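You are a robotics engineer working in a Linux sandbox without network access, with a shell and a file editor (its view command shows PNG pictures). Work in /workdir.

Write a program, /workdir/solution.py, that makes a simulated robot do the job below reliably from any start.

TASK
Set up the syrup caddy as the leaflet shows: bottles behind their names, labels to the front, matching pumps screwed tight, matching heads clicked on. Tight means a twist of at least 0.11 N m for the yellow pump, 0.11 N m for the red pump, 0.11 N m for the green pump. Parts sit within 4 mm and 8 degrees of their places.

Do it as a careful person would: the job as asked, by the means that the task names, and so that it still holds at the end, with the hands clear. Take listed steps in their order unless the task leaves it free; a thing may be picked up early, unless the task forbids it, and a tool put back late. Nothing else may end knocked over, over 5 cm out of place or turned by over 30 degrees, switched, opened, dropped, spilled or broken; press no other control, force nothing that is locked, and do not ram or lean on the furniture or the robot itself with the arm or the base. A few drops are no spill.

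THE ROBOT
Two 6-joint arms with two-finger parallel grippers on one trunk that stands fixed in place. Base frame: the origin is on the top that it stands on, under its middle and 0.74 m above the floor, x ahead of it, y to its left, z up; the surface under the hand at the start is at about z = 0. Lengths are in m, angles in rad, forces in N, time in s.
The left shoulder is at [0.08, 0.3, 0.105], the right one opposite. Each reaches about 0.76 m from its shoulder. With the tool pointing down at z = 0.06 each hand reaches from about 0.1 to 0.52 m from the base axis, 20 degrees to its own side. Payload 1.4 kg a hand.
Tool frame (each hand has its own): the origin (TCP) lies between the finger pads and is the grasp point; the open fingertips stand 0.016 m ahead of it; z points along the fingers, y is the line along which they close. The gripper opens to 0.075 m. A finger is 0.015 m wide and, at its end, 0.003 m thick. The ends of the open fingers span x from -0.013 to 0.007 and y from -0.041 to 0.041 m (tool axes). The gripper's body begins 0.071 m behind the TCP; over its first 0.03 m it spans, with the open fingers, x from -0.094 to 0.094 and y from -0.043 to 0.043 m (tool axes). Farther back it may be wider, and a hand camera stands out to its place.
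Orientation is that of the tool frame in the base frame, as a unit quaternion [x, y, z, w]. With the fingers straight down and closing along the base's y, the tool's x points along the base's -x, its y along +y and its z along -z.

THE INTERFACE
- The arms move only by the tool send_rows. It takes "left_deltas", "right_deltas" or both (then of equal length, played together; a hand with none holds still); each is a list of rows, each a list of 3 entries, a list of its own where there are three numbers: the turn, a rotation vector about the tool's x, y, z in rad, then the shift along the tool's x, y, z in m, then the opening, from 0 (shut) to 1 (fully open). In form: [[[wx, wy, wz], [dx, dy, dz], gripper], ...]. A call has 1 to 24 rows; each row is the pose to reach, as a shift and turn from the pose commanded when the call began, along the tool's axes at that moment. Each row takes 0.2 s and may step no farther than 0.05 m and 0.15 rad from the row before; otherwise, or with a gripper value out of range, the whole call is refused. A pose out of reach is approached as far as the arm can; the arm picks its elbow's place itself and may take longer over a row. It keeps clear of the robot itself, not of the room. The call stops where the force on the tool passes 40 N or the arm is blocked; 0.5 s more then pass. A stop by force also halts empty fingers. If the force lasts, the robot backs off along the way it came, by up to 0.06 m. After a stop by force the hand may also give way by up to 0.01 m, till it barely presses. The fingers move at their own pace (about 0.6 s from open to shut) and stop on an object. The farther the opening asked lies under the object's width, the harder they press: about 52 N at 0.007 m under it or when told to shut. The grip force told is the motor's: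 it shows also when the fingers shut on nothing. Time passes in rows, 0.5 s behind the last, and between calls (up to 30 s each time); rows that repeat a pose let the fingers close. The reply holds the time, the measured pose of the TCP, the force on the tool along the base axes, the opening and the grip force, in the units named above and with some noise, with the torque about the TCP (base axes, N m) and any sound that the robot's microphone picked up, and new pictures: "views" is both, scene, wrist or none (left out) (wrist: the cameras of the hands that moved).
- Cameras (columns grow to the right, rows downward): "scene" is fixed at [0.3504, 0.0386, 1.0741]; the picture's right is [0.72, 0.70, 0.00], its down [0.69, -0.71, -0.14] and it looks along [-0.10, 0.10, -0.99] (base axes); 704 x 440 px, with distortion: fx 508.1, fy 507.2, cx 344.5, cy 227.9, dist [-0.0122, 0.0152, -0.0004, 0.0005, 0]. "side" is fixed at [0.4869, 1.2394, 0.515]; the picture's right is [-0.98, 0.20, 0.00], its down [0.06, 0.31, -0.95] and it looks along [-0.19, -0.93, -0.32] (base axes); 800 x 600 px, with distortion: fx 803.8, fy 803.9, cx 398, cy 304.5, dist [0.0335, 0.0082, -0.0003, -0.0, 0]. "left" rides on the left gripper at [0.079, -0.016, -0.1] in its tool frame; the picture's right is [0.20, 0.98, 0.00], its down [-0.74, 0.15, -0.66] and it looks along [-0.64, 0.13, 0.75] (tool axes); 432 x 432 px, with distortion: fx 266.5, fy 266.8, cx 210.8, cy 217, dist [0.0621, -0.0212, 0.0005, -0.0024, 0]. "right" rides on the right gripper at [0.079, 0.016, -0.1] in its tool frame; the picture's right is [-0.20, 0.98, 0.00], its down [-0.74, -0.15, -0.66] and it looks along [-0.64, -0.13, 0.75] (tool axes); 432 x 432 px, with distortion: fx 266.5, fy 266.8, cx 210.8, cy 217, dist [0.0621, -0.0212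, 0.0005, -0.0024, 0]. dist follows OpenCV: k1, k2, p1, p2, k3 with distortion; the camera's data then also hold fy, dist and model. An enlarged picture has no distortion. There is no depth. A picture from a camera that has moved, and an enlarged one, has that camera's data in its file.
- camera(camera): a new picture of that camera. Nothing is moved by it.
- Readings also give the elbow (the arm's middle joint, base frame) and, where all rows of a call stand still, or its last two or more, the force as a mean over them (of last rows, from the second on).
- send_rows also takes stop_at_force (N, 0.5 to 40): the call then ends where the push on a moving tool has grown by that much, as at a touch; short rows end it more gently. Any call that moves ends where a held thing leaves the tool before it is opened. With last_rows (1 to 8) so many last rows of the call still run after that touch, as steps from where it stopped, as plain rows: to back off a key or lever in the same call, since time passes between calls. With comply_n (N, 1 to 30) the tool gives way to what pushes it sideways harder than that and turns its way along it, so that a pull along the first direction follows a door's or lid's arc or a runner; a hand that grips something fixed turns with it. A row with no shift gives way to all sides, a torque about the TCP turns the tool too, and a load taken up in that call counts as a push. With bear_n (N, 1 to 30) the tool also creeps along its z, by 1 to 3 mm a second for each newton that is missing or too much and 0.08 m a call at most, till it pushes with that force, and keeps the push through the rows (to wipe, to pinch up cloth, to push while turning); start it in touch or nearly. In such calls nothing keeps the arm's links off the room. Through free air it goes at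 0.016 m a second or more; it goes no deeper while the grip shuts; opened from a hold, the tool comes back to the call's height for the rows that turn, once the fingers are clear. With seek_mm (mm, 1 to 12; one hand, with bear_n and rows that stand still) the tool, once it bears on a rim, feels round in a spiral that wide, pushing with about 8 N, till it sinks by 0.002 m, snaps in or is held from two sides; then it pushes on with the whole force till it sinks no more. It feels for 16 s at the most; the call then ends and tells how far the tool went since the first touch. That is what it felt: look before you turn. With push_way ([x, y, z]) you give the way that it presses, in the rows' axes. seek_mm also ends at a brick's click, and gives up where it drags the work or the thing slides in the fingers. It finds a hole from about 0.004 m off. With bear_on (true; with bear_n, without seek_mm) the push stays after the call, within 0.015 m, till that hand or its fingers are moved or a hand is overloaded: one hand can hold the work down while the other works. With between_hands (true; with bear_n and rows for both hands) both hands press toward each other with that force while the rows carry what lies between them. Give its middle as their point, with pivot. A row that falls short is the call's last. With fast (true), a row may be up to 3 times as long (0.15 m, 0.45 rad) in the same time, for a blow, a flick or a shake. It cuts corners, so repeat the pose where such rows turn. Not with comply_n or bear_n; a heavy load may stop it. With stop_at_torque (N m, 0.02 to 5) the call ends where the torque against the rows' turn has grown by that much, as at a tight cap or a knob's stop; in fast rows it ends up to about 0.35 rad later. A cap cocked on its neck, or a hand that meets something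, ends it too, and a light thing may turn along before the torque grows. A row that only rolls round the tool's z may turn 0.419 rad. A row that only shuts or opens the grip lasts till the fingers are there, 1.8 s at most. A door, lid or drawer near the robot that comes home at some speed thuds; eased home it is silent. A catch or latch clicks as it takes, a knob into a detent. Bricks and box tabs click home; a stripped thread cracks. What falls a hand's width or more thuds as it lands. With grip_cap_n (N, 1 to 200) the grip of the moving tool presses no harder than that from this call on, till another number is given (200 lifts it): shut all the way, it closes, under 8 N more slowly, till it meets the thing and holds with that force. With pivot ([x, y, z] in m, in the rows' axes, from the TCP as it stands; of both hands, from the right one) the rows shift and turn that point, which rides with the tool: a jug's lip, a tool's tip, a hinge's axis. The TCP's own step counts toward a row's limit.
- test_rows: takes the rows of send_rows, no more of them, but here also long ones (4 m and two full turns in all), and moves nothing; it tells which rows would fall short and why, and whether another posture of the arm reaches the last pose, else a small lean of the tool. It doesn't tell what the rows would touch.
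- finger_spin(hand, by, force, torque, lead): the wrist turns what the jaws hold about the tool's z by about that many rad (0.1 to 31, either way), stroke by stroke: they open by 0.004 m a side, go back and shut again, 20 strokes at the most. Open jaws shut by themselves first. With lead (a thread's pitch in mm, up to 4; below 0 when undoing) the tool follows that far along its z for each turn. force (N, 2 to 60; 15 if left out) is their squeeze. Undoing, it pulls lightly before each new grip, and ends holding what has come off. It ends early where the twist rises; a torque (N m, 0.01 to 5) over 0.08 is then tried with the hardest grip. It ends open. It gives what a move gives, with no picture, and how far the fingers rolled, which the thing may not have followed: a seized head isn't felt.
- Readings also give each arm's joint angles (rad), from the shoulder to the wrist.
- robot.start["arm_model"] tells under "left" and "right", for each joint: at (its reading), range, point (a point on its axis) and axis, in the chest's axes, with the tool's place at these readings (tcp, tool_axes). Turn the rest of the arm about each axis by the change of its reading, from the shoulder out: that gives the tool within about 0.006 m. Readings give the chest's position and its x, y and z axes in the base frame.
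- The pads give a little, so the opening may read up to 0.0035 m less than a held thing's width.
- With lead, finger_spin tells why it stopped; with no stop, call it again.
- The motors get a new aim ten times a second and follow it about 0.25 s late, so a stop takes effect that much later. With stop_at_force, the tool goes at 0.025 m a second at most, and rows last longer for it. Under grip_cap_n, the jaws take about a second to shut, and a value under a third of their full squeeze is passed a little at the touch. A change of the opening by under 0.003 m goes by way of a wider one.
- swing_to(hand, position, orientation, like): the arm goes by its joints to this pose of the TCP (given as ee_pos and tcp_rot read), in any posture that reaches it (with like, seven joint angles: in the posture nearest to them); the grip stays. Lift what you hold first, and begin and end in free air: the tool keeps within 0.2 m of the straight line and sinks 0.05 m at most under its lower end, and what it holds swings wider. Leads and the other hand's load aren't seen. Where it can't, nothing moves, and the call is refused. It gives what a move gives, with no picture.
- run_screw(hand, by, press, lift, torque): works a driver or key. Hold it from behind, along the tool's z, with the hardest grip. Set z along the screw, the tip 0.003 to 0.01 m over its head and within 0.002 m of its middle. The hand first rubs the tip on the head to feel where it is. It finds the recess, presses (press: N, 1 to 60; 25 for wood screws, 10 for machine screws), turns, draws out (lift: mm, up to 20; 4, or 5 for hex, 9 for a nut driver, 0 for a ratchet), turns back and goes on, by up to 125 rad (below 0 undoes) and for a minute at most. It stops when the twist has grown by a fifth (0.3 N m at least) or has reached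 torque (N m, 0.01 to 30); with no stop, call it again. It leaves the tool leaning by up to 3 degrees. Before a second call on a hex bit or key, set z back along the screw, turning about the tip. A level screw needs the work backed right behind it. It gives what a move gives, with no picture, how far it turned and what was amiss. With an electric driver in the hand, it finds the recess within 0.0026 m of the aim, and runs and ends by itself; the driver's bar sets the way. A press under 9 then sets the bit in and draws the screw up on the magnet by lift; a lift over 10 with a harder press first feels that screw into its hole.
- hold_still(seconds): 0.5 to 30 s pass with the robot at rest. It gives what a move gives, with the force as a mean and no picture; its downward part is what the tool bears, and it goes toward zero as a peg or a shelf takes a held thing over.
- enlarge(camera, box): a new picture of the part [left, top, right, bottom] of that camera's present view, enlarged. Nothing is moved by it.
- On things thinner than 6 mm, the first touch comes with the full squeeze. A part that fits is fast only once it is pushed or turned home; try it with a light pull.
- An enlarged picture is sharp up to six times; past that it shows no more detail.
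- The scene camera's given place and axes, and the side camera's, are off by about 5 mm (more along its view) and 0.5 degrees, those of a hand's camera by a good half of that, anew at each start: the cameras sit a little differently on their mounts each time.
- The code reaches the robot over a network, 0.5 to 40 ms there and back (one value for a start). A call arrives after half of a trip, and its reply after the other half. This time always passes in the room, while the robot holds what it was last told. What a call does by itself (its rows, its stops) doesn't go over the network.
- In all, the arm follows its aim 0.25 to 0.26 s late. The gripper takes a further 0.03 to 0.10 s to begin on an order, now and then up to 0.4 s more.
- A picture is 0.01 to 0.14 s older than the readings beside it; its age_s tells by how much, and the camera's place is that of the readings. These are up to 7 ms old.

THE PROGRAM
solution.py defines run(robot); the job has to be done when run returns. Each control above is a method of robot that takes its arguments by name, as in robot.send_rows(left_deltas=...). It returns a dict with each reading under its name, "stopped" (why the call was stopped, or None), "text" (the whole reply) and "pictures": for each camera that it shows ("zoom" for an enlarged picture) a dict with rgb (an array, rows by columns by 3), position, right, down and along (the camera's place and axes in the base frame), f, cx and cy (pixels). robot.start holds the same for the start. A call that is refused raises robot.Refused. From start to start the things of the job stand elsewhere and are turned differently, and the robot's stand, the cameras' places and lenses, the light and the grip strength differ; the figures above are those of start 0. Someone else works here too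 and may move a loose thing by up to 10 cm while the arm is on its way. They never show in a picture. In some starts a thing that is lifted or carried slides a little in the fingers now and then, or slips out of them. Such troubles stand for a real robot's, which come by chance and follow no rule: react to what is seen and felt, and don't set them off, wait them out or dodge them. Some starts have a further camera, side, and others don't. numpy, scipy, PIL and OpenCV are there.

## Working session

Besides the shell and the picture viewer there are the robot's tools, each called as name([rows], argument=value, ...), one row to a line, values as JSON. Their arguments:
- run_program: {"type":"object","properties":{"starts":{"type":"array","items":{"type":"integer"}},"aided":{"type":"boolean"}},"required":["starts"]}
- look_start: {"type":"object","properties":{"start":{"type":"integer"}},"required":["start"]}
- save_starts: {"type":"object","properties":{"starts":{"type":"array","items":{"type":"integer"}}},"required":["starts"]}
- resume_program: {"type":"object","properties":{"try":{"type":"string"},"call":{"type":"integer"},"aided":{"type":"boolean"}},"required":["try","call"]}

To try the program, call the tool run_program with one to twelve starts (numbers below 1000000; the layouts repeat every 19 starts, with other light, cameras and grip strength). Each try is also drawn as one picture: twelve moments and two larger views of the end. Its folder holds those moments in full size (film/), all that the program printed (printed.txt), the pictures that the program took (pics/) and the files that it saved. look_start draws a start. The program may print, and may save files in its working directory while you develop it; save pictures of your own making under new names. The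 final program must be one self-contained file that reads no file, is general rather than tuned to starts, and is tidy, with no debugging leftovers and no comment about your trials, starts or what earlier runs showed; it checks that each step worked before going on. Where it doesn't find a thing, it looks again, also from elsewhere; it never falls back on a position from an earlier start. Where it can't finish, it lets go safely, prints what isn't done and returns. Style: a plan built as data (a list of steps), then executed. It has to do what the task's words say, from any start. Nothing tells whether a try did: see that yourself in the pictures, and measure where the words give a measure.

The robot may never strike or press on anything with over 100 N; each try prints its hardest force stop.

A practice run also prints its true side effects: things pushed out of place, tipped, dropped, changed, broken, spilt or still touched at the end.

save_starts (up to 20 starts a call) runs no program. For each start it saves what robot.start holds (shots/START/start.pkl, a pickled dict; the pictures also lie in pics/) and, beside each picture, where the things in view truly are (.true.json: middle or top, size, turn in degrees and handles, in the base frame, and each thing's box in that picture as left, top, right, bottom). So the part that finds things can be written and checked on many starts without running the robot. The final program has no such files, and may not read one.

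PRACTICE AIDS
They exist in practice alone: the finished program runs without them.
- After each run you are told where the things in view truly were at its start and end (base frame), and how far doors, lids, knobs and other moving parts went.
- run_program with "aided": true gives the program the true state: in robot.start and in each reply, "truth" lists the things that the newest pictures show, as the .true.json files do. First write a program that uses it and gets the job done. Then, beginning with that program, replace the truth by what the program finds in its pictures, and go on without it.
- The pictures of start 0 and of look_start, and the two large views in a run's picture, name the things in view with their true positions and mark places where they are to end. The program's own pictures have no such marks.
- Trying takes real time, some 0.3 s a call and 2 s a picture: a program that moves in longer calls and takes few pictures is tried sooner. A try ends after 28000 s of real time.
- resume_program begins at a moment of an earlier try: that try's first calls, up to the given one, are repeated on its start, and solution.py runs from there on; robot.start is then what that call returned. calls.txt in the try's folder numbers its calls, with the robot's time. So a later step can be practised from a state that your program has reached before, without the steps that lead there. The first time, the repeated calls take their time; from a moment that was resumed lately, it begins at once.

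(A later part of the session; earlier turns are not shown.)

```bash
cd /workdir/dev; cat src/00_head.py src/10_geom.py src/15_belief.py src/40_arm.py
```

```text
import copy
from collections import Counter, namedtuple
from itertools import islice, permutations, product

import cv2
import numpy as np
from numpy.linalg import inv, norm
from scipy.linalg import block_diag
from scipy.spatial import ConvexHull
from scipy.spatial.transform import Rotation


# ---------------------------------------------------------------- poses

DEG = np.pi / 180
MM = 0.001
UP = np.array([0.0, 0.0, 1.0])


def rot(axis, angle):
    """Rotation matrices about a coordinate axis (0, 1 or 2)."""
    angle = np.asarray(angle, float)
    i, j = (axis + 1) % 3, (axis + 2) % 3
    R = np.zeros(angle.shape + (3, 3))
    R[..., axis, axis] = 1
    R[..., i, i] = R[..., j, j] = np.cos(angle)
    R[..., j, i] = np.sin(angle)
    R[..., i, j] = -np.sin(angle)
    return R


def pose(R=np.eye(3), p=(0, 0, 0)):
    T = np.zeros(np.broadcast_shapes(np.shape(R)[:-2], np.shape(p)[:-1]) + (4, 4))
    T[..., :3, :3], T[..., :3, 3], T[..., 3, 3] = R, p, 1
    return T


def shift(*xyz):
    return pose(p=np.ravel(xyz))


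def upright(p, yaw):
    return pose(rot(2, yaw), p)


def raised(T, height):
    return pose(p=np.multiply.outer(height, UP)) @ T


def yaw_of(T):
    return np.arctan2(T[1, 0] - T[0, 1], T[0, 0] + T[1, 1])


def level(T):
    return upright(T[:3, 3], yaw_of(T))


def lean_of(T):
    return np.arccos(np.clip(T[2, 2], -1, 1))


def wrap(angle, period=2 * np.pi):
    return (angle + period / 2) % period - period / 2


def unit(v):
    return v / np.maximum(norm(v, axis=-1, keepdims=True), 1e-12)


def place(T, points):
    """Points carried by one pose or by a stack of poses."""
    return points @ np.swapaxes(T[..., :3, :3], -1, -2) + T[..., None, :3, 3]


def nudge(T, twist):
    """T shifted by twist[:3] and turned about its own origin by twist[3:], in outer axes."""
    return pose(Rotation.from_rotvec(twist[..., 3:]).as_matrix() @ T[:3, :3], T[:3, 3] + twist[..., :3])


def twist(A, B):
    """The nudge that takes A to B."""
    return np.r_[B[:3, 3] - A[:3, 3], Rotation.from_matrix(B[:3, :3] @ A[:3, :3].T).as_rotvec()]


def between(A, B, step=0.02, turn=0.1):
    """Evenly spaced poses after A, up to B."""
    way = twist(A, B)
    count = int(max(norm(way[:3]) / step, norm(way[3:]) / turn)) + 1
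    return nudge(A, np.arange(1, count + 1)[:, None] / count * way)


def lever(arm):
    """How a nudge about one point shows at another that lies so far from it."""
    L = np.eye(6)
    L[:3, 3:] = np.cross(np.eye(3), arm).T
    return L


def doubt_between(doubt, A, B):
    """The covariance of pose B as seen from pose A, from the joint covariance of the two."""
    apart = np.c_[-lever(B[:3, 3] - A[:3, 3]), np.eye(6)]
    return apart @ doubt @ apart.T


def spread(xy, z, lean, yaw):
    """Covariance of a nudge, from deviations in mm and degrees."""
    return np.diag(np.r_[np.array([xy, xy, z]) * MM, np.array([lean, lean, yaw]) * DEG] ** 2)


# ---------------------------------------------------------------- what is known, and how surely

class Body:
    """A frame that rides on its parent, or else stands in the room."""

    def __init__(self, local=None, parent=None):
        self.local, self.parent = local, parent

    @property
    def at(self):
        return self.local if self.parent is None else self.parent.at @ self.local

    def rides_on(self, other):
        return self.parent is not None and (self.parent is other or self.parent.rides_on(other))

    def effect(self):
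        """How this body's own errors nudge it, in the room's axes."""
        return np.kron(np.eye(2), np.eye(3) if self.parent is None else self.parent.at[:3, :3])

    def correct(self, error):
        self.local = nudge(self.local, error)


class Belief:
    """One Gaussian over the errors of all bodies: things, cameras and the arms' joints."""

    def __init__(self):
        self.rows, self.P = {}, np.zeros((0, 0))

    def reset(self, body, covariance):
        if body not in self.rows:
            self.rows[body] = np.arange(len(covariance)) + len(self.P)
            self.P = np.pad(self.P, (0, len(covariance)))
        self.fade(self.rows[body], 0.0, covariance)

    def fade(self, rows, kept, covariance):
        self.P[rows] *= kept
        self.P[:, rows] *= kept
        self.P[np.ix_(rows, rows)] += covariance

    def loosen(self, body, covariance):
        self.fade(self.rows[body], 1.0, covariance)

    def put(self, body, parent, local, covariance):
        body.parent, body.local = parent, local
        self.reset(body, covariance)

    def effects(self, bodies):
        H = np.zeros((len(bodies), 6, len(self.P)))
        for rows, body in zip(H, bodies):
            origin, link = body.at[:3, 3], body
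            while link is not None:
                rows[:, self.rows[link]] = lever(origin - link.at[:3, 3]) @ link.effect()
                link = link.parent
        return H.reshape(-1, len(self.P))

    def doubt(self, bodies):
        H = self.effects(bodies)
        return H @ self.P @ H.T + 1e-10 * np.eye(len(H))

    def turn(self, camera, angle, point):
        """Shift the estimates so that a camera sees the point as if it were turned by that rotation vector."""
        ray = point - camera.at[:3, 3]
        seen = np.c_[np.cross(np.eye(3), ray) / (ray @ ray), np.eye(3)]
        doubt = self.doubt([camera])
        self.learn([camera], doubt @ seen.T @ np.linalg.solve(seen @ doubt @ seen.T, angle))

    def learn(self, bodies, nudges, covariance=None):
        """Take over that these bodies are really nudged so, with that covariance left."""
        H, before = self.effects(bodies), self.doubt(bodies)
        gain = np.linalg.solve(before, H @ self.P).T
        if covariance is not None:
            self.P -= gain @ (before - covariance) @ gain.T
            self.P = (self.P + self.P.T) / 2
        errors = gain @ nudges
        for body, rows in self.rows.items():
            body.correct(errors[rows])


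# ---------------------------------------------------------------- the arms

SHOULDERS = {'left': (0.06, 0.3, 0.105), 'right': (0.06, -0.3, 0.105)}
JOINT_AXES = (2, 1, 1, 1, 0, 2)
JOINT_PLACES = ((0, 0, 0), (0.02, 0, 0), (0, 0, 0.264), (0.245, 0, 0.06), (0, 0, -0.074), (0, 0, 0))
JOINT_ZEROS = np.array([0, 0, 90, 90, 0, 0]) * DEG
LOWEST = np.array([-2.58, -1.535, 0.42, -1.535, -1.535, -2.059])
HIGHEST = np.array([2.58, 2.059, 3.054, 1.535, 1.535, 2.059])
TOOL = pose(np.diag([-1.0, 1.0, -1.0]), (-0.044, 0, -0.1663))
FULL_OPENING = 0.075
FULL_SQUEEZE = 200
STICKING = np.array([0.18, 0.55, 0.45, 0.22, 0.32, 0.18]) * DEG
SAGGING = np.array([0.15, 0.4, 0.4, 0.3, 0.3, 0.15]) * DEG
STIFFNESS = np.array([80, 80, 80, 10, 10, 10.0])
JOINT_OFFSETS = np.array([0.6, 0.8, 0.8, 3.0, 3.0, 3.5]) * DEG
JOINT_PLAY = np.array([0.15, 0.15, 0.15, 0.25, 0.25, 0.25]) * DEG
# The robot keeps these points of a hand (its body, its camera) so far from the cores of the two arm bases and the post.
GUARDED = np.array([(-0.018, 0, -0.077), (0.079, 0, -0.1)])
CORES = np.array([(0.06, 0.3, 0), (0.06, -0.3, 0), (0, 0, 0)])[:, None]
CORE_SIZES = np.array([(0, 0.021, 0.075), (0, 0.021, 0.075), (0, 0, 0.13)])[:, None]
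KEPT_OFF = np.array([(0.133, 0.09), (0.133, 0.09), (0.125, 0.095)])


def link_frames(shoulder, q):
    """The frames of the six links and of the tool, for one posture or many."""
    frames = [shoulder]
    for joint, (axis, at) in enumerate(zip(JOINT_AXES, JOINT_PLACES)):
        frames.append(frames[-1] @ pose(rot(axis, q[..., joint] - JOINT_ZEROS[joint]), at))
    return frames[1:] + [frames[-1] @ TOOL]


def solve_joints(shoulder, tool):
    """The posture with the elbow up that puts the tool there; not a number where it is too far."""
    wrist = inv(shoulder) @ tool @ inv(TOOL)
    x, y, z = np.moveaxis(wrist[..., :3, 3], -1, 0)
    heading = np.arctan2(y, x)
    R = rot(2, -heading) @ wrist[..., :3, :3]
    pitch = np.arctan2(R[..., 0, 2], R[..., 2, 2])
    out, up = np.hypot(x, y) - 0.02 + 0.074 * np.sin(pitch), z + 0.074 * np.cos(pitch)
    upper, fore = 0.264, np.hypot(0.245, 0.06)
    cosine = (out ** 2 + up ** 2 - upper ** 2 - fore ** 2) / (2 * upper * fore)
    bend = np.where(abs(cosine) < 0.995, np.arccos(np.clip(cosine, -1, 1)), np.nan)
    lift = np.arctan2(out, up) - np.arctan2(fore * np.sin(bend), upper + fore * np.cos(bend))
    elbow = bend + np.arctan2(0.06, 0.245)
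    return np.stack([heading, lift, elbow, pitch + np.pi - lift - elbow, np.arcsin(np.clip(-R[..., 1, 2], -1, 1)),
                     np.arctan2(R[..., 1, 0], R[..., 1, 1])], -1)


def slack(q):
    """How far a posture keeps from the joints' ends."""
    return np.nan_to_num(np.minimum(q - LOWEST, HIGHEST - q).min(-1), nan=-1.0)


def tool_pose(p, yaw, tilt):
    """Fingers down, closing level and across the heading yaw, and tilted forward along it."""
    return pose(rot(2, yaw) @ rot(1, -np.asarray(tilt)) @ TOOL[:3, :3], p)


class Trouble(Exception):
    """A step can't go on as planned."""


class Lead:
    """How far each motor's aim has to lie beyond its joint: a sag that drifts, and friction along the way it turns."""

    def __init__(self):
        self.parts, self.way = np.c_[np.zeros(6), STICKING], np.zeros(6)
        self.P = np.c_[SAGGING, 0.3 * STICKING][:, :, None] ** 2 * np.eye(2)

    def ahead(self, step):
        self.way = np.where(abs(step) > 0.0005, np.sign(step), self.way)
        self.P[:, 0, 0] += SAGGING ** 2 * norm(step)
        return self.parts[:, 0] + self.parts[:, 1] * self.way

    def load(self):
        self.P[:, 0, 0] += (2 * SAGGING) ** 2

    def learn(self, lead):
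        H = np.c_[np.ones(6), self.way]
        PH = np.einsum('jab,jb->ja', self.P, H)
        gain = PH / ((PH * H).sum(1) + (0.12 * STICKING) ** 2 + (1 - abs(self.way)) * STICKING ** 2)[:, None]
        self.parts += gain * (lead - (self.parts * H).sum(1))[:, None]
        self.parts = np.clip(self.parts, np.c_[np.full(6, -0.05), 0.3 * STICKING], np.c_[np.full(6, 0.05), 2.5 * STICKING])
        self.P -= gain[:, :, None] * PH[:, None]
        self.P += np.c_[0.1 * SAGGING, 0.04 * STICKING][:, :, None] ** 2 * np.eye(2)


class Arm(Body):
    """One arm. As a body it is the true tool frame: the joint readings plus the errors learnt from pictures."""

    def __init__(self, robot, hand, belief):
        self.robot, self.hand, self.belief = robot, hand, belief
        self.home, self.side = shift(SHOULDERS[hand]), 1 if hand == 'left' else -1
        self.parent, self.errors, self.q = Body(self.home), np.zeros(12), None
        self.lead, self.asked, self.gap, self.heard, self.parked = Lead(), FULL_OPENING, None, '', False
        self.camera, self.fingers = Body(), Thing('fingers', parts=[])
        self.lens, self.refused = View(robot.start['pictures'][hand]), np.zeros((0, 4, 4))
        self.foot = Thing('foot', local=shift(self.home[:3, 3] * [1, 1, 0]))
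        belief.reset(self.parent, spread(6, 4, 0.5, 0.3))
        belief.reset(self, np.eye(12))
        self.read(robot.start)
        self.aim = self.nominal(self.q)
        self.mount = inv(self.aim) @ self.lens.told
        self.forget_errors()

    def forget_errors(self):
        self.belief.reset(self, np.diag(np.r_[JOINT_OFFSETS, JOINT_PLAY] ** 2))
        self.correct(-self.errors)
        self.belief.put(self.camera, self, self.mount, spread(2.5, 2.5, 0.35, 0.35))
        self.belief.put(self.fingers, self, np.eye(4), spread(0.2, 0.2, 0.3, 0.3))

    def frames(self, q):
        return link_frames(self.parent.at, q + self.errors[:6] + self.errors[6:])

    def joints(self, tool):
        return solve_joints(self.parent.at, tool) - self.errors[:6] - self.errors[6:]

    def eased(self, tools):
        """Postures for these poses, with the fingers tipped outward as far as the wrist needs it."""
        x, y, _ = (tools[:, :3, 3] - self.home[:3, 3]).T
        heading = rot(2, np.arctan2(y, x))[:, None]
        tipped = heading @ rot(1, -np.arange(0, 45) * DEG) @ np.swapaxes(heading, -1, -2) @ tools[:, None, :3, :3]
        q = self.joints(pose(tipped, tools[:, None, :3, 3]))
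        return q[np.arange(len(q)), (slack(q) > 0.03).argmax(1)]

    def nominal(self, q):
        return link_frames(self.home, q)[-1]

    def jacobian(self, q):
        *links, tool = self.frames(q)
        axes = np.array([frame[:3, axis] for frame, axis in zip(links, JOINT_AXES)])
        return np.c_[np.cross(axes, [tool[:3, 3] - frame[:3, 3] for frame in links]), axes].T

    def effect(self):
        return np.tile(self.jacobian(self.q), 2)

    def correct(self, error):
        self.errors = self.errors + error
        self.local = link_frames(np.eye(4), self.q + self.errors[:6] + self.errors[6:])[-1]

    def links(self, q=None):
        frames = self.frames(self.q if q is None else q)
        return [Thing(kind, local=frames[k]) for kind, k in (('upper arm', 1), ('forearm', 2), ('wrist', 3), ('hand', 6))]

    def read(self, reply):
        """Take over the readings of a reply."""
        a = reply[f'{self.hand}_joint angles']
        q = np.array([-self.side * a[0], a[1], a[3], a[4], self.side * (a[5] - np.pi / 2), self.side * a[6]])
        finer = solve_joints(self.home, pose(self.nominal(q)[:3, :3], reply[f'{self.hand}_ee_pos']))
        q = finer if abs(finer - q).max() < 0.02 else q
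        if self.q is not None:
            kept = np.exp(-norm(q - self.q) / 0.8)
            self.errors[6:] *= kept
            self.belief.fade(self.belief.rows[self][6:], kept, np.diag((1 - kept ** 2) * JOINT_PLAY ** 2))
        self.q, self.reply = q, reply
        self.correct(0)
        if reply[f'{self.hand}_opening'] != self.gap:
            self.gap = reply[f'{self.hand}_opening']
            self.fingers.parts = fingers(self.gap)

    def rows(self, aims):
        return [[Rotation.from_matrix(step[:3, :3]).as_rotvec().tolist(), step[:3, 3].tolist(),
                 float(np.clip(self.asked / FULL_OPENING, 0, 1))] for step in inv(self.aim) @ aims]

    def send(self, aims, **options):
        """One call with these motor poses as its rows."""
        trail = np.vstack([self.aim[None], aims])
        self.read(self.robot.send_rows(**{f'{self.hand}_deltas': self.rows(aims)}, **options))
        self.aim = self.nominal(self.q) if self.reply['stopped'] else aims[-1]
        self.heard += ' '.join(line for line in self.reply['text'].split('\n') if line.startswith('heard'))
        if 'out of reach' in self.reply['text']:
            reached = norm(trail[:, :3, 3] - self.nominal(self.q)[:3, 3], axis=1).argmin()
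            self.refused = np.vstack([self.refused, trail[reached + 1:reached + 2]])
            self.rest(trail[:max(reached, 1)])
            raise Trouble(f'the {self.hand} arm fell short of a pose')
        return self.reply

    def guard_gap(self, q, leeway=0.0):
        """About how far these postures are from those that the robot forbids, or has refused before."""
        points = place(self.nominal(q), GUARDED)[:, None]
        gaps = (norm(np.maximum(abs(points - CORES) - CORE_SIZES, 0), axis=-1) - KEPT_OFF).min((1, 2)) + leeway
        return np.minimum(gaps, norm(points - place(self.refused, GUARDED), axis=-1).max(-1).min(-1, initial=1) - 0.008)

    def allows(self, tool):
        """Whether the robot would let the hand take this pose, and one a little worse."""
        around = self.joints(pose(p=rot(2, np.arange(8) * np.pi / 4) @ [0.003, 0, 0]) @ tool)
        gaps = np.nan_to_num(self.guard_gap(around), nan=1.0)
        rows = {f'{self.hand}_deltas': self.rows(self.nominal(np.nan_to_num(around[[gaps.argmin()]])))}
        return gaps.min() > 0.05 or 'no clear posture' not in self.robot.test_rows(**rows)['text']

    def rest(self, trail):
        """Set the aim anew, where the hand is or else back along its trail, after a call that has left it unknown."""
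        here = self.nominal(np.clip(self.q + self.lead.parts[:, 0], LOWEST + 0.01, HIGHEST - 0.01))
        self.lead.way = np.zeros(6)
        for aim in [here, *trail[::-1]]:
            try:
                self.read(self.robot.swing_to(hand=self.hand, position=aim[:3, 3].tolist(),
                                              orientation=Rotation.from_matrix(aim[:3, :3]).as_quat().tolist()))
            except self.robot.Refused:
                continue
            self.aim = aim
            return

    def grip(self, opening, squeeze=FULL_SQUEEZE):
        self.asked = opening
        self.lead.load()
        self.send(self.aim[None], grip_cap_n=squeeze)

    def pace(self, path, step):
        """Postures along a path, a row's length apart, with a gentle start and end."""
        tools = self.nominal(path)
        turns = Rotation.from_matrix(tools[1:, :3, :3] @ np.swapaxes(tools[:-1, :3, :3], 1, 2)).magnitude()
        lengths = np.maximum(norm(np.diff(tools[:, :3, 3], axis=0), axis=1) / step, turns / min(0.11, 6 * step))
        passed = np.r_[0, np.cumsum(np.maximum(lengths, abs(np.diff(path, axis=0)).max(1) / 0.16) + 1e-9)]
        count = int(passed[-1] + 2) if passed[-1] > 0.5 else 1
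        speeds = np.minimum(1, np.minimum(np.arange(count) + 0.7, count - np.arange(count) - 0.3) / 1.2)
        marks = np.cumsum(speeds) / speeds.sum() * passed[-1]
        return np.stack([np.interp(marks, passed, path[:, joint]) for joint in range(6)], -1)

    def follow(self, path, step=0.03, free=True, **options):
        """Move through these postures, leading each joint by its sag and by its friction."""
        corners = np.vstack([self.q, path])
        if not np.isfinite(corners).all():
            raise Trouble(f'the {self.hand} arm does not reach that far')
        path = np.vstack([corners[:1]] + [np.linspace(a, b, int(abs(b - a).max() / 0.03) + 2)[1:]
                                          for a, b in zip(corners, corners[1:])])
        before, aims, self.heard, self.parked = self.q, [self.aim], '', False
        for q in self.pace(path, step):
            command, before = np.clip(q + self.lead.ahead(q - before), LOWEST + 0.002, HIGHEST - 0.002), q
            aims.extend(between(aims[-1], self.nominal(command), 0.048, 0.145))
        aims = np.array(aims[1:] + aims[-1:] * 4)
        for first in range(0, len(aims), 24):
            if self.send(aims[first:first + 24], **options)['stopped']:
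                raise Trouble(f'the {self.hand} arm was stopped: {self.reply["stopped"]}')
        if free:
            self.lead.learn(command - self.q)

    def straining(self, q, force):
        """The posture to ask for so that the tool, held at q, pushes straight down with this force."""
        return q - force * self.jacobian(q)[2] / STIFFNESS

    def settle(self, goal, within=0.0006, body=None):
        """Creep up on a pose of the tool, or of what it holds."""
        body = body or self
        for _ in range(4):
            miss = twist(body.at, goal)
            if max(norm(miss[:3]), 0.05 * norm(miss[3:])) < within:
                break
            self.follow(self.joints(goal @ inv(body.at) @ self.at)[None])
```

```bash
cd /workdir/dev; cat src/50_paths.py src/60_world.py
```

```text
# ---------------------------------------------------------------- keeping clear, and finding paths

def beads(*lines):
    """Spheres (x, y, z, radius; mm) strung along lines, each given by its two ends and their number."""
    return np.vstack([np.linspace(a, b, count) for a, b, count in lines]) * MM


FINGER_BEADS = beads(((5, 1.5, 14.5, 1.5), (2, 5, -22, 5), 6), ((-5, 1.5, 14.5, 1.5), (-35, 4, -22, 4), 6),
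                     ((-1, 8, -32, 8), (-4, 13, -48, 13), 2), ((-42, 5, -32, 6), (-84, 10, -54, 9), 4),
                     ((-14, 4, -8, 4), (-32, 11, -46, 11), 3))
LINK_BEADS = {
    1: beads(((0, 0, 0.0, 46), (0, 0, 264, 46), 5)),
    2: beads(((40, 0, 60, 42), (245, 0, 60, 42), 5)),
    3: beads(((0, 0, 0, 42), (0, 0, -74, 38), 3), ((40, 0, -74, 36), (72, 0, -74, 37), 2)),
    6: beads(*[((x, -48, -71, 16), (x, 48, -71, 16), 5) for x in (-80, -55, -30, -4)],
             ((-44, 0, -112, 33), (-44, 0, -140, 33), 2), ((-80, 0, -100, 20), (-80, 0, -110, 20), 1),
             ((0, 0, -122, 14), (60, 0, -110, 20), 4)),
}
CAMERA_BEAD = beads(((0, 0, -8, 24), (0, 0, -8, 24), 1))
LOAD_BEADS = {
    'bottle': beads(*[((x, y, 8, 8), (x, y, 83, 8), 6) for x in (-17.5, 0, 17.5) for y in (-17.5, 0, 17.5) if x or y],
                    ((0, 0, 108, 17), (0, 0, 108, 17), 1)),
    'pump': beads(((0, 0, -89, 3), (0, 0, -26, 3), 10), ((0, 0, -15, 8), (0, 0, -7, 8), 2),
                  *[((x, y, 6, 6), (x, y, 14, 6), 2) for x, y in ((-11, 0), (11, 0), (0, -11), (0, 11))]),
    'head': beads(((0, 0, 11, 11), (0, 0, 11, 11), 1), ((0, -16, 16, 4), (0, -32, 16, 4), 3)),
}
FAR = 0.05
FLATTEST = 100 * DEG


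class Room:
    """What one arm, with its opening and its load, has to keep clear of; floor is a height that the hand stays above.

    leeway lets the hand come nearer to the robot's own body, where the robot is then asked whether it allows that.
    """

    def __init__(self, arm, things, opening, load=None, hold=None, floor=0.0, leeway=0.0):
        self.arm, self.floor, self.leeway = arm, floor, leeway
        self.things = [(inv(thing.at), thing.solids()) for thing in things]
        jaw = FINGER_BEADS + [0, opening / 2, 0, 0]
        hand = [LINK_BEADS[6], jaw, jaw * [1, -1, 1, 1], self.carried(arm.camera.local, CAMERA_BEAD)]
        if load is not None:
            hand.append(self.carried(hold, LOAD_BEADS[load.kind]))
        self.beads = {**LINK_BEADS, 6: np.vstack(hand)}
        self.radii = np.concatenate([spheres[:, 3] for spheres in self.beads.values()])

    @staticmethod
    def carried(at, spheres):
        return np.c_[place(at, spheres[:, :3]), spheres[:, 3]]

    def clearance(self, q):
        """The least gap, up to FAR, in each of these postures; below zero also where the joints can't do it."""
        gaps, able = np.full(len(q), -1.0), (slack(q) > 0) & (q[:, 1:4].sum(1) > FLATTEST)
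        if not able.any():
            return gaps
        frames = self.arm.frames(q[able])
        centres = np.concatenate([place(frames[k], spheres[:, :3]) for k, spheres in self.beads.items()], 1)
        points, radii = centres.reshape(-1, 3), np.tile(self.radii, len(centres))
        hand = len(self.beads[6])
        free = points[:, 2] - radii
        free.reshape(len(centres), -1)[:, -hand:] -= self.floor
        for back, solids in self.things:
            local = place(back, points)
            for solid in solids:
                near = np.flatnonzero((abs(local - solid.centre) < solid.half + 0.046 + FAR).all(1))
                if len(near):
                    free[near] = np.minimum(free[near], solid.distance(local[near]) - radii[near])
        own = place(inv(frames[1]), centres[:, -hand:])
        own[..., 2] -= np.clip(own[..., 2], 0, 0.264)
        body = norm(own, axis=-1) - self.radii[-hand:] - 0.05
        overhead = place(inv(frames[0]), frames[4][:, None, :3, 3])[..., 0]
        free = np.c_[free.reshape(len(centres), -1), 3 * body, 3 * (overhead - 0.035), self.arm.guard_gap(q[able], self.leeway)]
        gaps[able] = np.minimum(free.min(1), FAR)
        return gaps


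def find_path(room, start, goal, postures, bounds, scale, margin, rounds, rises=()):
    """Postures along a clear way between two points of some space, or None.

    postures turns points into joint angles; scale turns their differences into metres, roughly.
    Where the straight way is blocked, each of the rises is tried at both ends, and then random ways.
    """
    ends = np.array([start, goal])
    given = np.maximum(room.clearance(postures(ends)), -0.02) - 0.001
    random = np.random.default_rng(0)

    def line(a, b):
        return np.linspace(a, b, int(norm((b - a) * scale) / 0.008) + 2)

    def clear(a, b):
        """The part of the line from a toward b that is clear."""
        points = line(a, b)
        needed = np.minimum((given + 0.3 * np.maximum(norm((points[:, None] - ends) * scale, axis=-1) - 0.01, 0)).min(1), margin)
        for first in range(0, len(points), 24):
            bad = np.flatnonzero(room.clearance(postures(points[first:first + 24])) < needed[first:first + 24])
            if len(bad):
                return points[:first + bad[0]], False
        return points, True

    def grow(tree, toward):
        nearest = min(tree, key=lambda branch: norm((branch[-1] - toward) * scale))
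        points, whole = clear(nearest[-1], toward)
        if len(points) > 2 or whole:
            tree.append(nearest + [points[-1] if whole else points[int(0.8 * (len(points) - 1))]])
        return whole

    trees = [[start]], [[goal]]
    met = grow(trees[0], goal) and grow(trees[1], goal)
    for rise in rises:
        met = met or grow(trees[0], start + rise) and grow(trees[1], goal + rise) and grow(trees[0], goal + rise)
    for turn in range(rounds):
        if met:
            break
        mine, other = trees[turn % 2], trees[1 - turn % 2]
        count, wild = len(mine), random.uniform(*bounds)
        grow(mine, ends[turn % 2] + (wild - ends[turn % 2]) * random.choice([0.15, 0.4, 1, 1]))
        met = len(mine) > count and grow(other, mine[-1][-1])
    if not met:
        return None
    way = trees[0][-1] + trees[1][-1][-2::-1]
    for _ in range(40 * (len(way) > 3)):
        points = np.vstack([line(a, b)[:-1] for a, b in zip(way, way[1:])] + [goal])
        legs = np.concatenate([np.full(len(line(a, b)) - 1, k) for k, (a, b) in enumerate(zip(way, way[1:]))] + [[len(way) - 2]])
        i, j = np.sort(random.integers(0, len(points), 2))
        if legs[i] < legs[j] and clear(points[i], points[j])[1]:
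            way = way[:legs[i] + 1] + [points[i], points[j]] + way[legs[j] + 1:]
    return postures(np.vstack([line(a, b) for a, b in zip(way, way[1:])]))


def joint_path(room, start, goal, margin, rounds=400):
    """A way from one posture to another."""
    low, high = np.minimum(start, goal), np.maximum(start, goal)
    bounds = (np.minimum(low, [low[0] - 0.4, -0.9, 0.7, 0.2, -0.3, low[5] - 0.5]),
              np.maximum(high, [high[0] + 0.4, 0.6, 1.9, 1.5, 0.3, high[5] + 0.5]))
    return find_path(room, start, goal, lambda q: q, bounds, np.array([0.35, 0.35, 0.35, 0.25, 0.17, 0.12]), margin, rounds)


def load_path(room, thing, hold, start, goal, margin, rounds=400):
    """A way for a held thing. A bottle stays upright; its points are heading, reach, height and twist."""
    arm, foot = room.arm, room.arm.home[:3, 3] * [1, 1, 0]
    ends = arm.joints(np.array([start, goal]) @ inv(hold))
    if slack(ends[1]) < 0 or np.isnan(ends).any():
        return None
    if thing.kind != 'bottle':
        return joint_path(room, *ends, margin, rounds)

    def postures(points):
        heading, reach, height, turn = points.T
        spots = foot + np.c_[reach * np.cos(heading), reach * np.sin(heading), height]
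        return arm.joints(upright(spots, heading + turn - across) @ inv(hold))

    def point(at):
        x, y, z = at[:3, 3] - foot
        return np.array([np.arctan2(y, x), np.hypot(x, y), z, wrap(yaw_of(at) + across - np.arctan2(y, x))])

    across = np.arctan2(-hold[1, 0], hold[1, 1])
    ends = np.array([point(start), point(goal)])
    low, high = ends.min(0), ends.max(0)
    bounds = [low[0] - 0.4, 0.14, low[2], -2.0], [high[0] + 0.4, high[1] + 0.06, 0.24, 2.0]
    rises = np.outer([0.03, 0.1, 0.14, 0.17], [0, 0, 1, 0])
    return find_path(room, *ends, postures, bounds, np.array([0.35, 1, 1, 0.12]), margin, rounds, rises)


# ---------------------------------------------------------------- the table as the robot knows it

MET = 0.45
ENOUGH_POINTS = 10
MARGIN = 0.018
TALLEST = 0.16
MIDDLE = np.array([0.28, 0.0, 0.0])
PARKED = np.array([(heading, *fold, 0, 0) for heading in np.linspace(-2.4, 2.4, 25)
                   for fold in ((-0.65, 1.45, 1.4), (-0.5, 1.35, 1.4), (-0.1, 1.0, 1.4))])

SEATS = {'bottle': spread(1.5, 0.5, 0.4, 2), 'pump': spread(0.6, 1.5, 1.5, 0.01), 'head': spread(0.6, 1.5, 2, 3)}
ON_TABLE = spread(2.5, 0.2, 0.2, 3)


def drift(thing):
    """How a thing may have shifted unnoticed: in the fingers, on its seat or on the table."""
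    if isinstance(thing.parent, Arm):
        rolls = {'bottle': (0.6, 4, 0.6), 'pump': (1.5, 5, 1.5), 'head': (2, 5, 5)}[thing.kind]
        pads = lever(thing.local[:3, 3])
        return pads @ np.diag(np.r_[np.array([2.5, 0.3, 3]) * MM, np.array(rolls) * DEG] ** 2) @ pads.T
    return 2 * (ON_TABLE if thing.parent is None and thing.kind != 'pump' else SEATS[thing.kind])


def centrality(spots):
    return np.exp(-(norm(spots - MIDDLE, axis=1) / 0.28) ** 2)


class World:
    """The arms, the cameras and the things, and the ways to look at them and to get about between them."""

    def __init__(self, robot):
        self.robot, self.belief, self.things = robot, Belief(), {}
        self.arms = [Arm(robot, hand, self.belief) for hand in SHOULDERS]
        self.starts = np.array([arm.at[:3, 3] for arm in self.arms])
        self.scene = Body(View(robot.start['pictures']['scene']).told)
        self.belief.reset(self.scene, spread(5, 8, 0.7, 0.6))
        self.fixtures = [Thing('post', local=np.eye(4)), Thing('pole', local=pose(rot(1, -19.2 * DEG), (-0.01, 0, 0.12)))]
        self.random, self.trained, self.done = np.random.default_rng(1), set(), set()
        self.slots, self.plates, self.faces = {}, np.full((2, 3), -1), {}

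    def add(self, thing, covariance, parent=None):
        """Take up a thing that was found; what was known of it before no longer counts."""
        known = self.things.setdefault(thing.name, thing)
        self.belief.put(known, parent, thing.at if parent is None else inv(parent.at) @ thing.at, covariance)
        self.forget(known)
        return known

    def forget(self, thing):
        self.done = {(act, name) for act, name in self.done if name != thing.name}
        self.faces[thing.name] = np.full(4, np.nan)

    def lose(self, thing):
        self.belief.put(thing, None, thing.at, ON_TABLE)
        self.forget(thing)
        del self.things[thing.name]

    def turn_frame(self, thing, angle):
        """Call another side of a symmetric thing its front; nothing moves by it."""
        turn = pose(rot(2, angle))
        thing.local = thing.local @ turn
        for other in self.things.values():
            if other.parent is thing:
                other.local = turn.T @ other.local

    def beside(self, thing):
        """The things that neither are this one nor ride on it."""
        return [other for other in self.things.values() if other is not thing and not other.rides_on(thing)]

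    def need(self, name):
        if name not in self.things:
            raise Trouble(f'the {name} has not been found')
        return self.things[name]

    def load_of(self, arm):
        return next((thing for thing in self.things.values() if thing.parent is arm), None)

    def nearest_arm(self, thing):
        return min(self.arms, key=lambda arm: norm(thing.at[:2, 3] - arm.home[:2, 3]))

    def robot_parts(self, but=None):
        return self.fixtures + [part for arm in self.arms if arm is not but for part in arm.links() + [arm.foot]]

    def room(self, arm, opening, without=(), **more):
        things = [thing for thing in self.things.values() if thing not in without and not thing.rides_on(arm)]
        if 'leaflet' in self.things:
            front = level(self.things['leaflet'].at)
            things.append(Thing('wall', local=front @ shift(0, max(place(inv(front), self.starts)[:, 1].max(), 0.1), 0)))
        return Room(arm, things + self.robot_parts(arm), opening, **more)

    def ground(self, step=0.03):
        """Points of the table within the arms' reach and before the leaflet."""
        spots = np.mgrid[-0.06:0.67:step, -0.57:0.58:step, 0:1].reshape(3, -1).T
        if 'leaflet' in self.things:
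            spots = spots[place(inv(level(self.things['leaflet'].at)), spots)[:, 1] < 0]
        gaps = norm(spots[:, None, :2] - [arm.home[:2, 3] for arm in self.arms], axis=-1).min(1)
        return spots[(gaps > 0.05) & (gaps < 0.6)]

    def free_spots(self, thing, later):
        """Places on the table, amid the things and the arms' feet, with room around them now and later."""
        standing = [other for world in (self, later) for other in world.things.values() if other.name != thing.name]
        planes = ConvexHull([body.at[:2, 3] for body in standing + [arm.parent for arm in self.arms]]).equations
        spots = np.mgrid[0:0.6:0.035, -0.6:0.6:0.035, 0:1].reshape(3, -1).T
        spots = spots[(spots[:, :2] @ planes[:, :2].T + planes[:, 2]).max(1) < 0.05]
        for arm in self.arms:
            spots = spots[norm(spots[:, :2] - arm.home[:2, 3], axis=1) > 0.14]
        for other in standing + self.fixtures:
            for solid in other.solids():
                spots = spots[solid.distance(place(inv(other.at), spots + 0.01 * UP)) > 0.055]
        return spots

    def travel(self, arm, goal, opening, floor=0.0):
        """Take the empty hand to a posture."""
        if abs(goal - arm.q).max() > 0.01 or opening != arm.asked:
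            room = self.room(arm, max(opening, arm.gap), floor=floor)
            unsure = np.sqrt(np.linalg.eigvalsh(self.belief.doubt([arm])[:3, :3]).max())
            for margin in (min(MARGIN + unsure, 0.04), MARGIN, MARGIN / 3):
                path = joint_path(room, arm.q, goal, margin)
                if path is not None:
                    break
            else:
                raise Trouble('there is no clear way for the hand')
            arm.asked = opening
            arm.follow(path)

    def park(self, arm, spots=None):
        """Fold the arm up where it leaves most of the table, or of these spots, open from above and to the scene camera."""
        if arm.parked and spots is None:
            return
        spots = self.ground() if spots is None else spots
        postures = PARKED[self.room(arm, FULL_OPENING).clearance(PARKED) > 0.04]
        central = centrality(spots)
        costs = [np.average(hidden(self.scene.at[:3, 3], spots, links) + 0.3 * hidden(10 * UP, spots, links), weights=central)
                 for links in map(arm.links, postures)] + 0.008 * norm(postures - arm.q, axis=1)
        self.travel(arm, postures[np.argmin(costs)], FULL_OPENING, np.clip(arm.at[2, 3] - 0.04, 0, TALLEST))
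        arm.parked = True

    def find_fingers(self, arm):
        """Learn how the camera sits on its hand from where it shows the fingers; tells whether it showed both."""
        view, eye, doubt = self.view(arm.hand), arm.camera.at, self.belief.doubt([arm.camera, arm.fingers])
        guesses = likely_poses(view, eye, arm.fingers, [], [arm.fingers.at], 2 * doubt_between(doubt, eye, arm.fingers.at), 5)
        fit = max((Fit([view], eye, [arm.fingers], doubt, [], 0.015, guess) for guess in guesses), key=lambda fit: fit.merit)
        say('   fingers', round(fit.merit, 2), fit.support)
        if fit.support[arm.fingers.name] > 0.7:
            self.belief.learn([arm.camera, arm.fingers], fit.nudges, fit.covariance)
        return fit.support[arm.fingers.name] > 0.7

    def make_ready(self, arm):
        """Park the other arm and, the first time, learn this arm's errors from a few looks in different postures."""
        for other in self.arms:
            if other is not arm:
                self.park(other)
        if arm in self.trained:
            return
        marks = sorted((self.need('caddy'), self.need('stand')), key=lambda mark: norm(mark.at[:2, 3] - arm.home[:2, 3]))
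        sightings = looks = steady = 0
        for near, mark, turn in product((0.22, 0.3), marks, (0.0, 1.2, -1.2, 0.6, -0.6)):
            top = mark.solids()[0]
            points = place(mark.at, top.centre + top.half * [[-0.8, 0, 1.1], [0, 0, 1.1], [0.8, 0, 1.1]])
            posture = self.viewpoint(arm, points, near=near, far=near + 0.08, turn=turn) if sightings < 3 and looks < 6 else None
            if posture is not None:
                self.travel(arm, posture, FULL_OPENING)
                steady = steady or self.find_fingers(arm)
                sightings += steady and mark in self.look(arm, focus=place(arm.at, np.array([[0, -0.045, 0.02], [0, 0.045, -0.02]])))
                looks += 1
        if sightings < 2:
            arm.forget_errors()
            raise Trouble(f'the {arm.hand} hand does not find its bearings')
        self.trained.add(arm)

    def view(self, name):
        return View(self.robot.camera(camera=name)['pictures'][name])

    def enlarge(self, name, view, camera, points, most):
        """An enlarged view around these points, if that gains anything."""
        pixels = np.clip(view.pixels(camera, points), 0, view.size)
        share = np.clip((np.ptp(pixels, axis=0) / view.size).max() * 1.15 + 0.04, 1 / most, 1)
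        if share > 0.75:
            return []
        size = share * view.size
        corner = np.clip((pixels.min(0) + pixels.max(0) - size) / 2, 0, view.size - size)
        box = np.r_[corner, corner + size].round().astype(int).tolist()
        return [View(self.robot.enlarge(camera=name, box=box)['pictures']['zoom'])]

    def observe(self, eye, views, things, blockers, reach):
        """Fit the things to the views and learn from those that are where they were thought to be."""
        things = list(things)
        while things:
            others = [thing for thing in self.things.values() if thing not in things] + blockers
            fit = Fit(views, eye.at, things, self.belief.doubt([eye, *things]), others, reach)
            met = [thing for thing in things if fit.support[thing.name] >= MET]
            if met == things:
                self.belief.learn([eye, *things], fit.nudges, fit.covariance)
                break
            things = met
        return things

    def track(self, eye, views, thing, blockers, reach):
        """Like observe, for a thing that may have shifted; it is taken to have done so only if that fits clearly better."""
        others, doubt = [other for other in self.things.values() if other is not thing] + blockers, self.belief.doubt([eye, thing])
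        still = Fit(views, eye.at, [thing], doubt, others, reach)
        wider = doubt.copy()
        wider[6:, 6:] += thing.effect() @ drift(thing) @ thing.effect().T
        view = sharpest_view(views, eye.at, place(thing.at, thing.solids()[0].middle[None])[0])
        guesses = likely_poses(view, eye.at, thing, others, [thing.at], doubt_between(wider, eye.at, thing.at))
        fine = view.span(eye.at, thing.at, 0.0012)
        shifted = [Fit(views, eye.at, [thing], wider, others, fine, guess) for guess in guesses]
        fit = max([still] + shifted, key=lambda fit: fit.merit + 0.07 * (fit is still))
        if fit.support[thing.name] < MET:
            return []
        if fit is not still:
            self.belief.loosen(thing, drift(thing))
        self.belief.learn([eye, thing], fit.nudges, fit.covariance)
        return [thing]

    def in_view(self, eye, view, things, blockers):
        """Those things of which the view should show enough."""
        seen, camera = [], eye.at
        for thing in things:
            if (thing.at[:3, 3] - camera[:3, 3]) @ camera[:3, 2] > 0.03:
                others = [other for other in self.things.values() if other is not thing] + blockers
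                points = thing.outline(camera[:3, 3], 0.003, others)[0]
                if view.inside(view.pixels(camera, points), 4).sum() >= ENOUGH_POINTS:
                    seen.append(thing)
        return seen

    def look(self, arm, watched=(), focus=None):
        """Look with a hand's camera, closer at the focus points; gives the things that were seen in their places."""
        view = self.view(arm.hand)
        blockers = self.robot_parts(arm)
        parts = [thing for thing in self.things.values() if thing.kind != 'leaflet']
        for thing in parts:
            self.belief.loosen(thing, spread(0.1, 0.05, 0.03, 0.05) * (6 if thing.parent is arm else 1))
        things = self.in_view(arm.camera, view, parts, blockers + [arm.fingers])
        standing = [thing for thing in things if not thing.rides_on(arm)]
        unsure = np.sqrt(np.linalg.eigvalsh(self.belief.doubt([arm.camera])[3:, 3:]).max())
        if standing and unsure > 0.9 * DEG:
            reach = min(4 * unsure, 0.16)
            camera = aim_camera(view, arm.camera.at, standing, blockers + [arm.fingers], reach, 0.7 * reach)
            self.belief.turn(arm.camera, twist(arm.camera.at, camera)[3:], np.mean([t.at[:3, 3] for t in standing], 0))
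        views = [view] + (self.enlarge(arm.hand, view, arm.camera.at, focus, 3) if focus is not None else [])
        seen = self.observe(arm.camera, views, [t for t in things if t not in watched] + [arm.fingers], blockers, 0.05)
        for thing in watched:
            seen += self.track(arm.camera, views, thing, blockers + [arm.fingers], 0.05)
        for thing in seen:
            others = [other for other in self.things.values() if other is not thing] + blockers + [arm.fingers]
            if thing.kind == 'bottle' and thing.parent is not arm:
                scores = [label_score(views, arm.camera.at, thing, face, others) for face in range(4)]
                self.faces[thing.name] = np.fmax(self.faces[thing.name], scores)
            elif thing.kind == 'caddy':
                plates = np.array([plate_colours(views, arm.camera.at, thing, side, others) for side in range(2)])
                self.plates = np.where(plates < 0, self.plates, plates)
        return seen

    def viewpoint(self, arm, points, normals=None, near=0.16, far=0.26, turn=None):
        """A clear posture, not far from the present one, whose camera sees many of these points (facing it)."""
        count, middle = 1500, points.mean(0)
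        heading = np.arctan2(*(middle - arm.home[:3, 3])[1::-1])
        yaws = heading + (self.random.uniform(-2.0, 2.0, count) if turn is None else turn + self.random.normal(0, 0.2, count))
        tools = tool_pose(np.zeros(3), yaws, self.random.uniform(-10, 45, count) * DEG)
        tipped = rot(2, heading) @ rot(1, -self.random.uniform(0, 30, count) * DEG) @ rot(2, -heading)
        tools = pose(tipped) @ tools
        rays = unit(self.random.normal([-0.33, 0, 0.94], [0.08, 0.15, 0], (count, 3)))
        target = arm.camera.local[:3, 3] + rays * self.random.uniform(near, far, (count, 1))
        tools[:, :3, 3] = middle - np.einsum('nij,nj->ni', tools[:, :3, :3], target)
        q = arm.joints(tools)
        eyes = (tools @ arm.camera.local)[:, :3, 3]
        facing = np.ones((count, len(points))) if normals is None else \
            np.clip(((unit(eyes[:, None] - points) * normals).sum(-1) - 0.2) / 0.25, 0, 1)
        effort = 0.1 * norm(np.nan_to_num(q - arm.q) * [2, 1, 1, 1, 1, 0.4], axis=1)
        order = np.argsort(effort - facing.mean(1))
        order = order[slack(q[order]) > 0.04][:300]
        order = order[self.room(arm, FULL_OPENING).clearance(q[order]) > 0.03][:40]
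        if not len(order):
            return None
        things = list(self.things.values()) + self.fixtures
        shares = np.array([(facing[k] * ~hidden(eyes[k], points, things, 0.0)).mean() for k in order])
        best = (shares - effort[order]).argmax()
        return q[order[best]] if shares[best] > 0 else None
```

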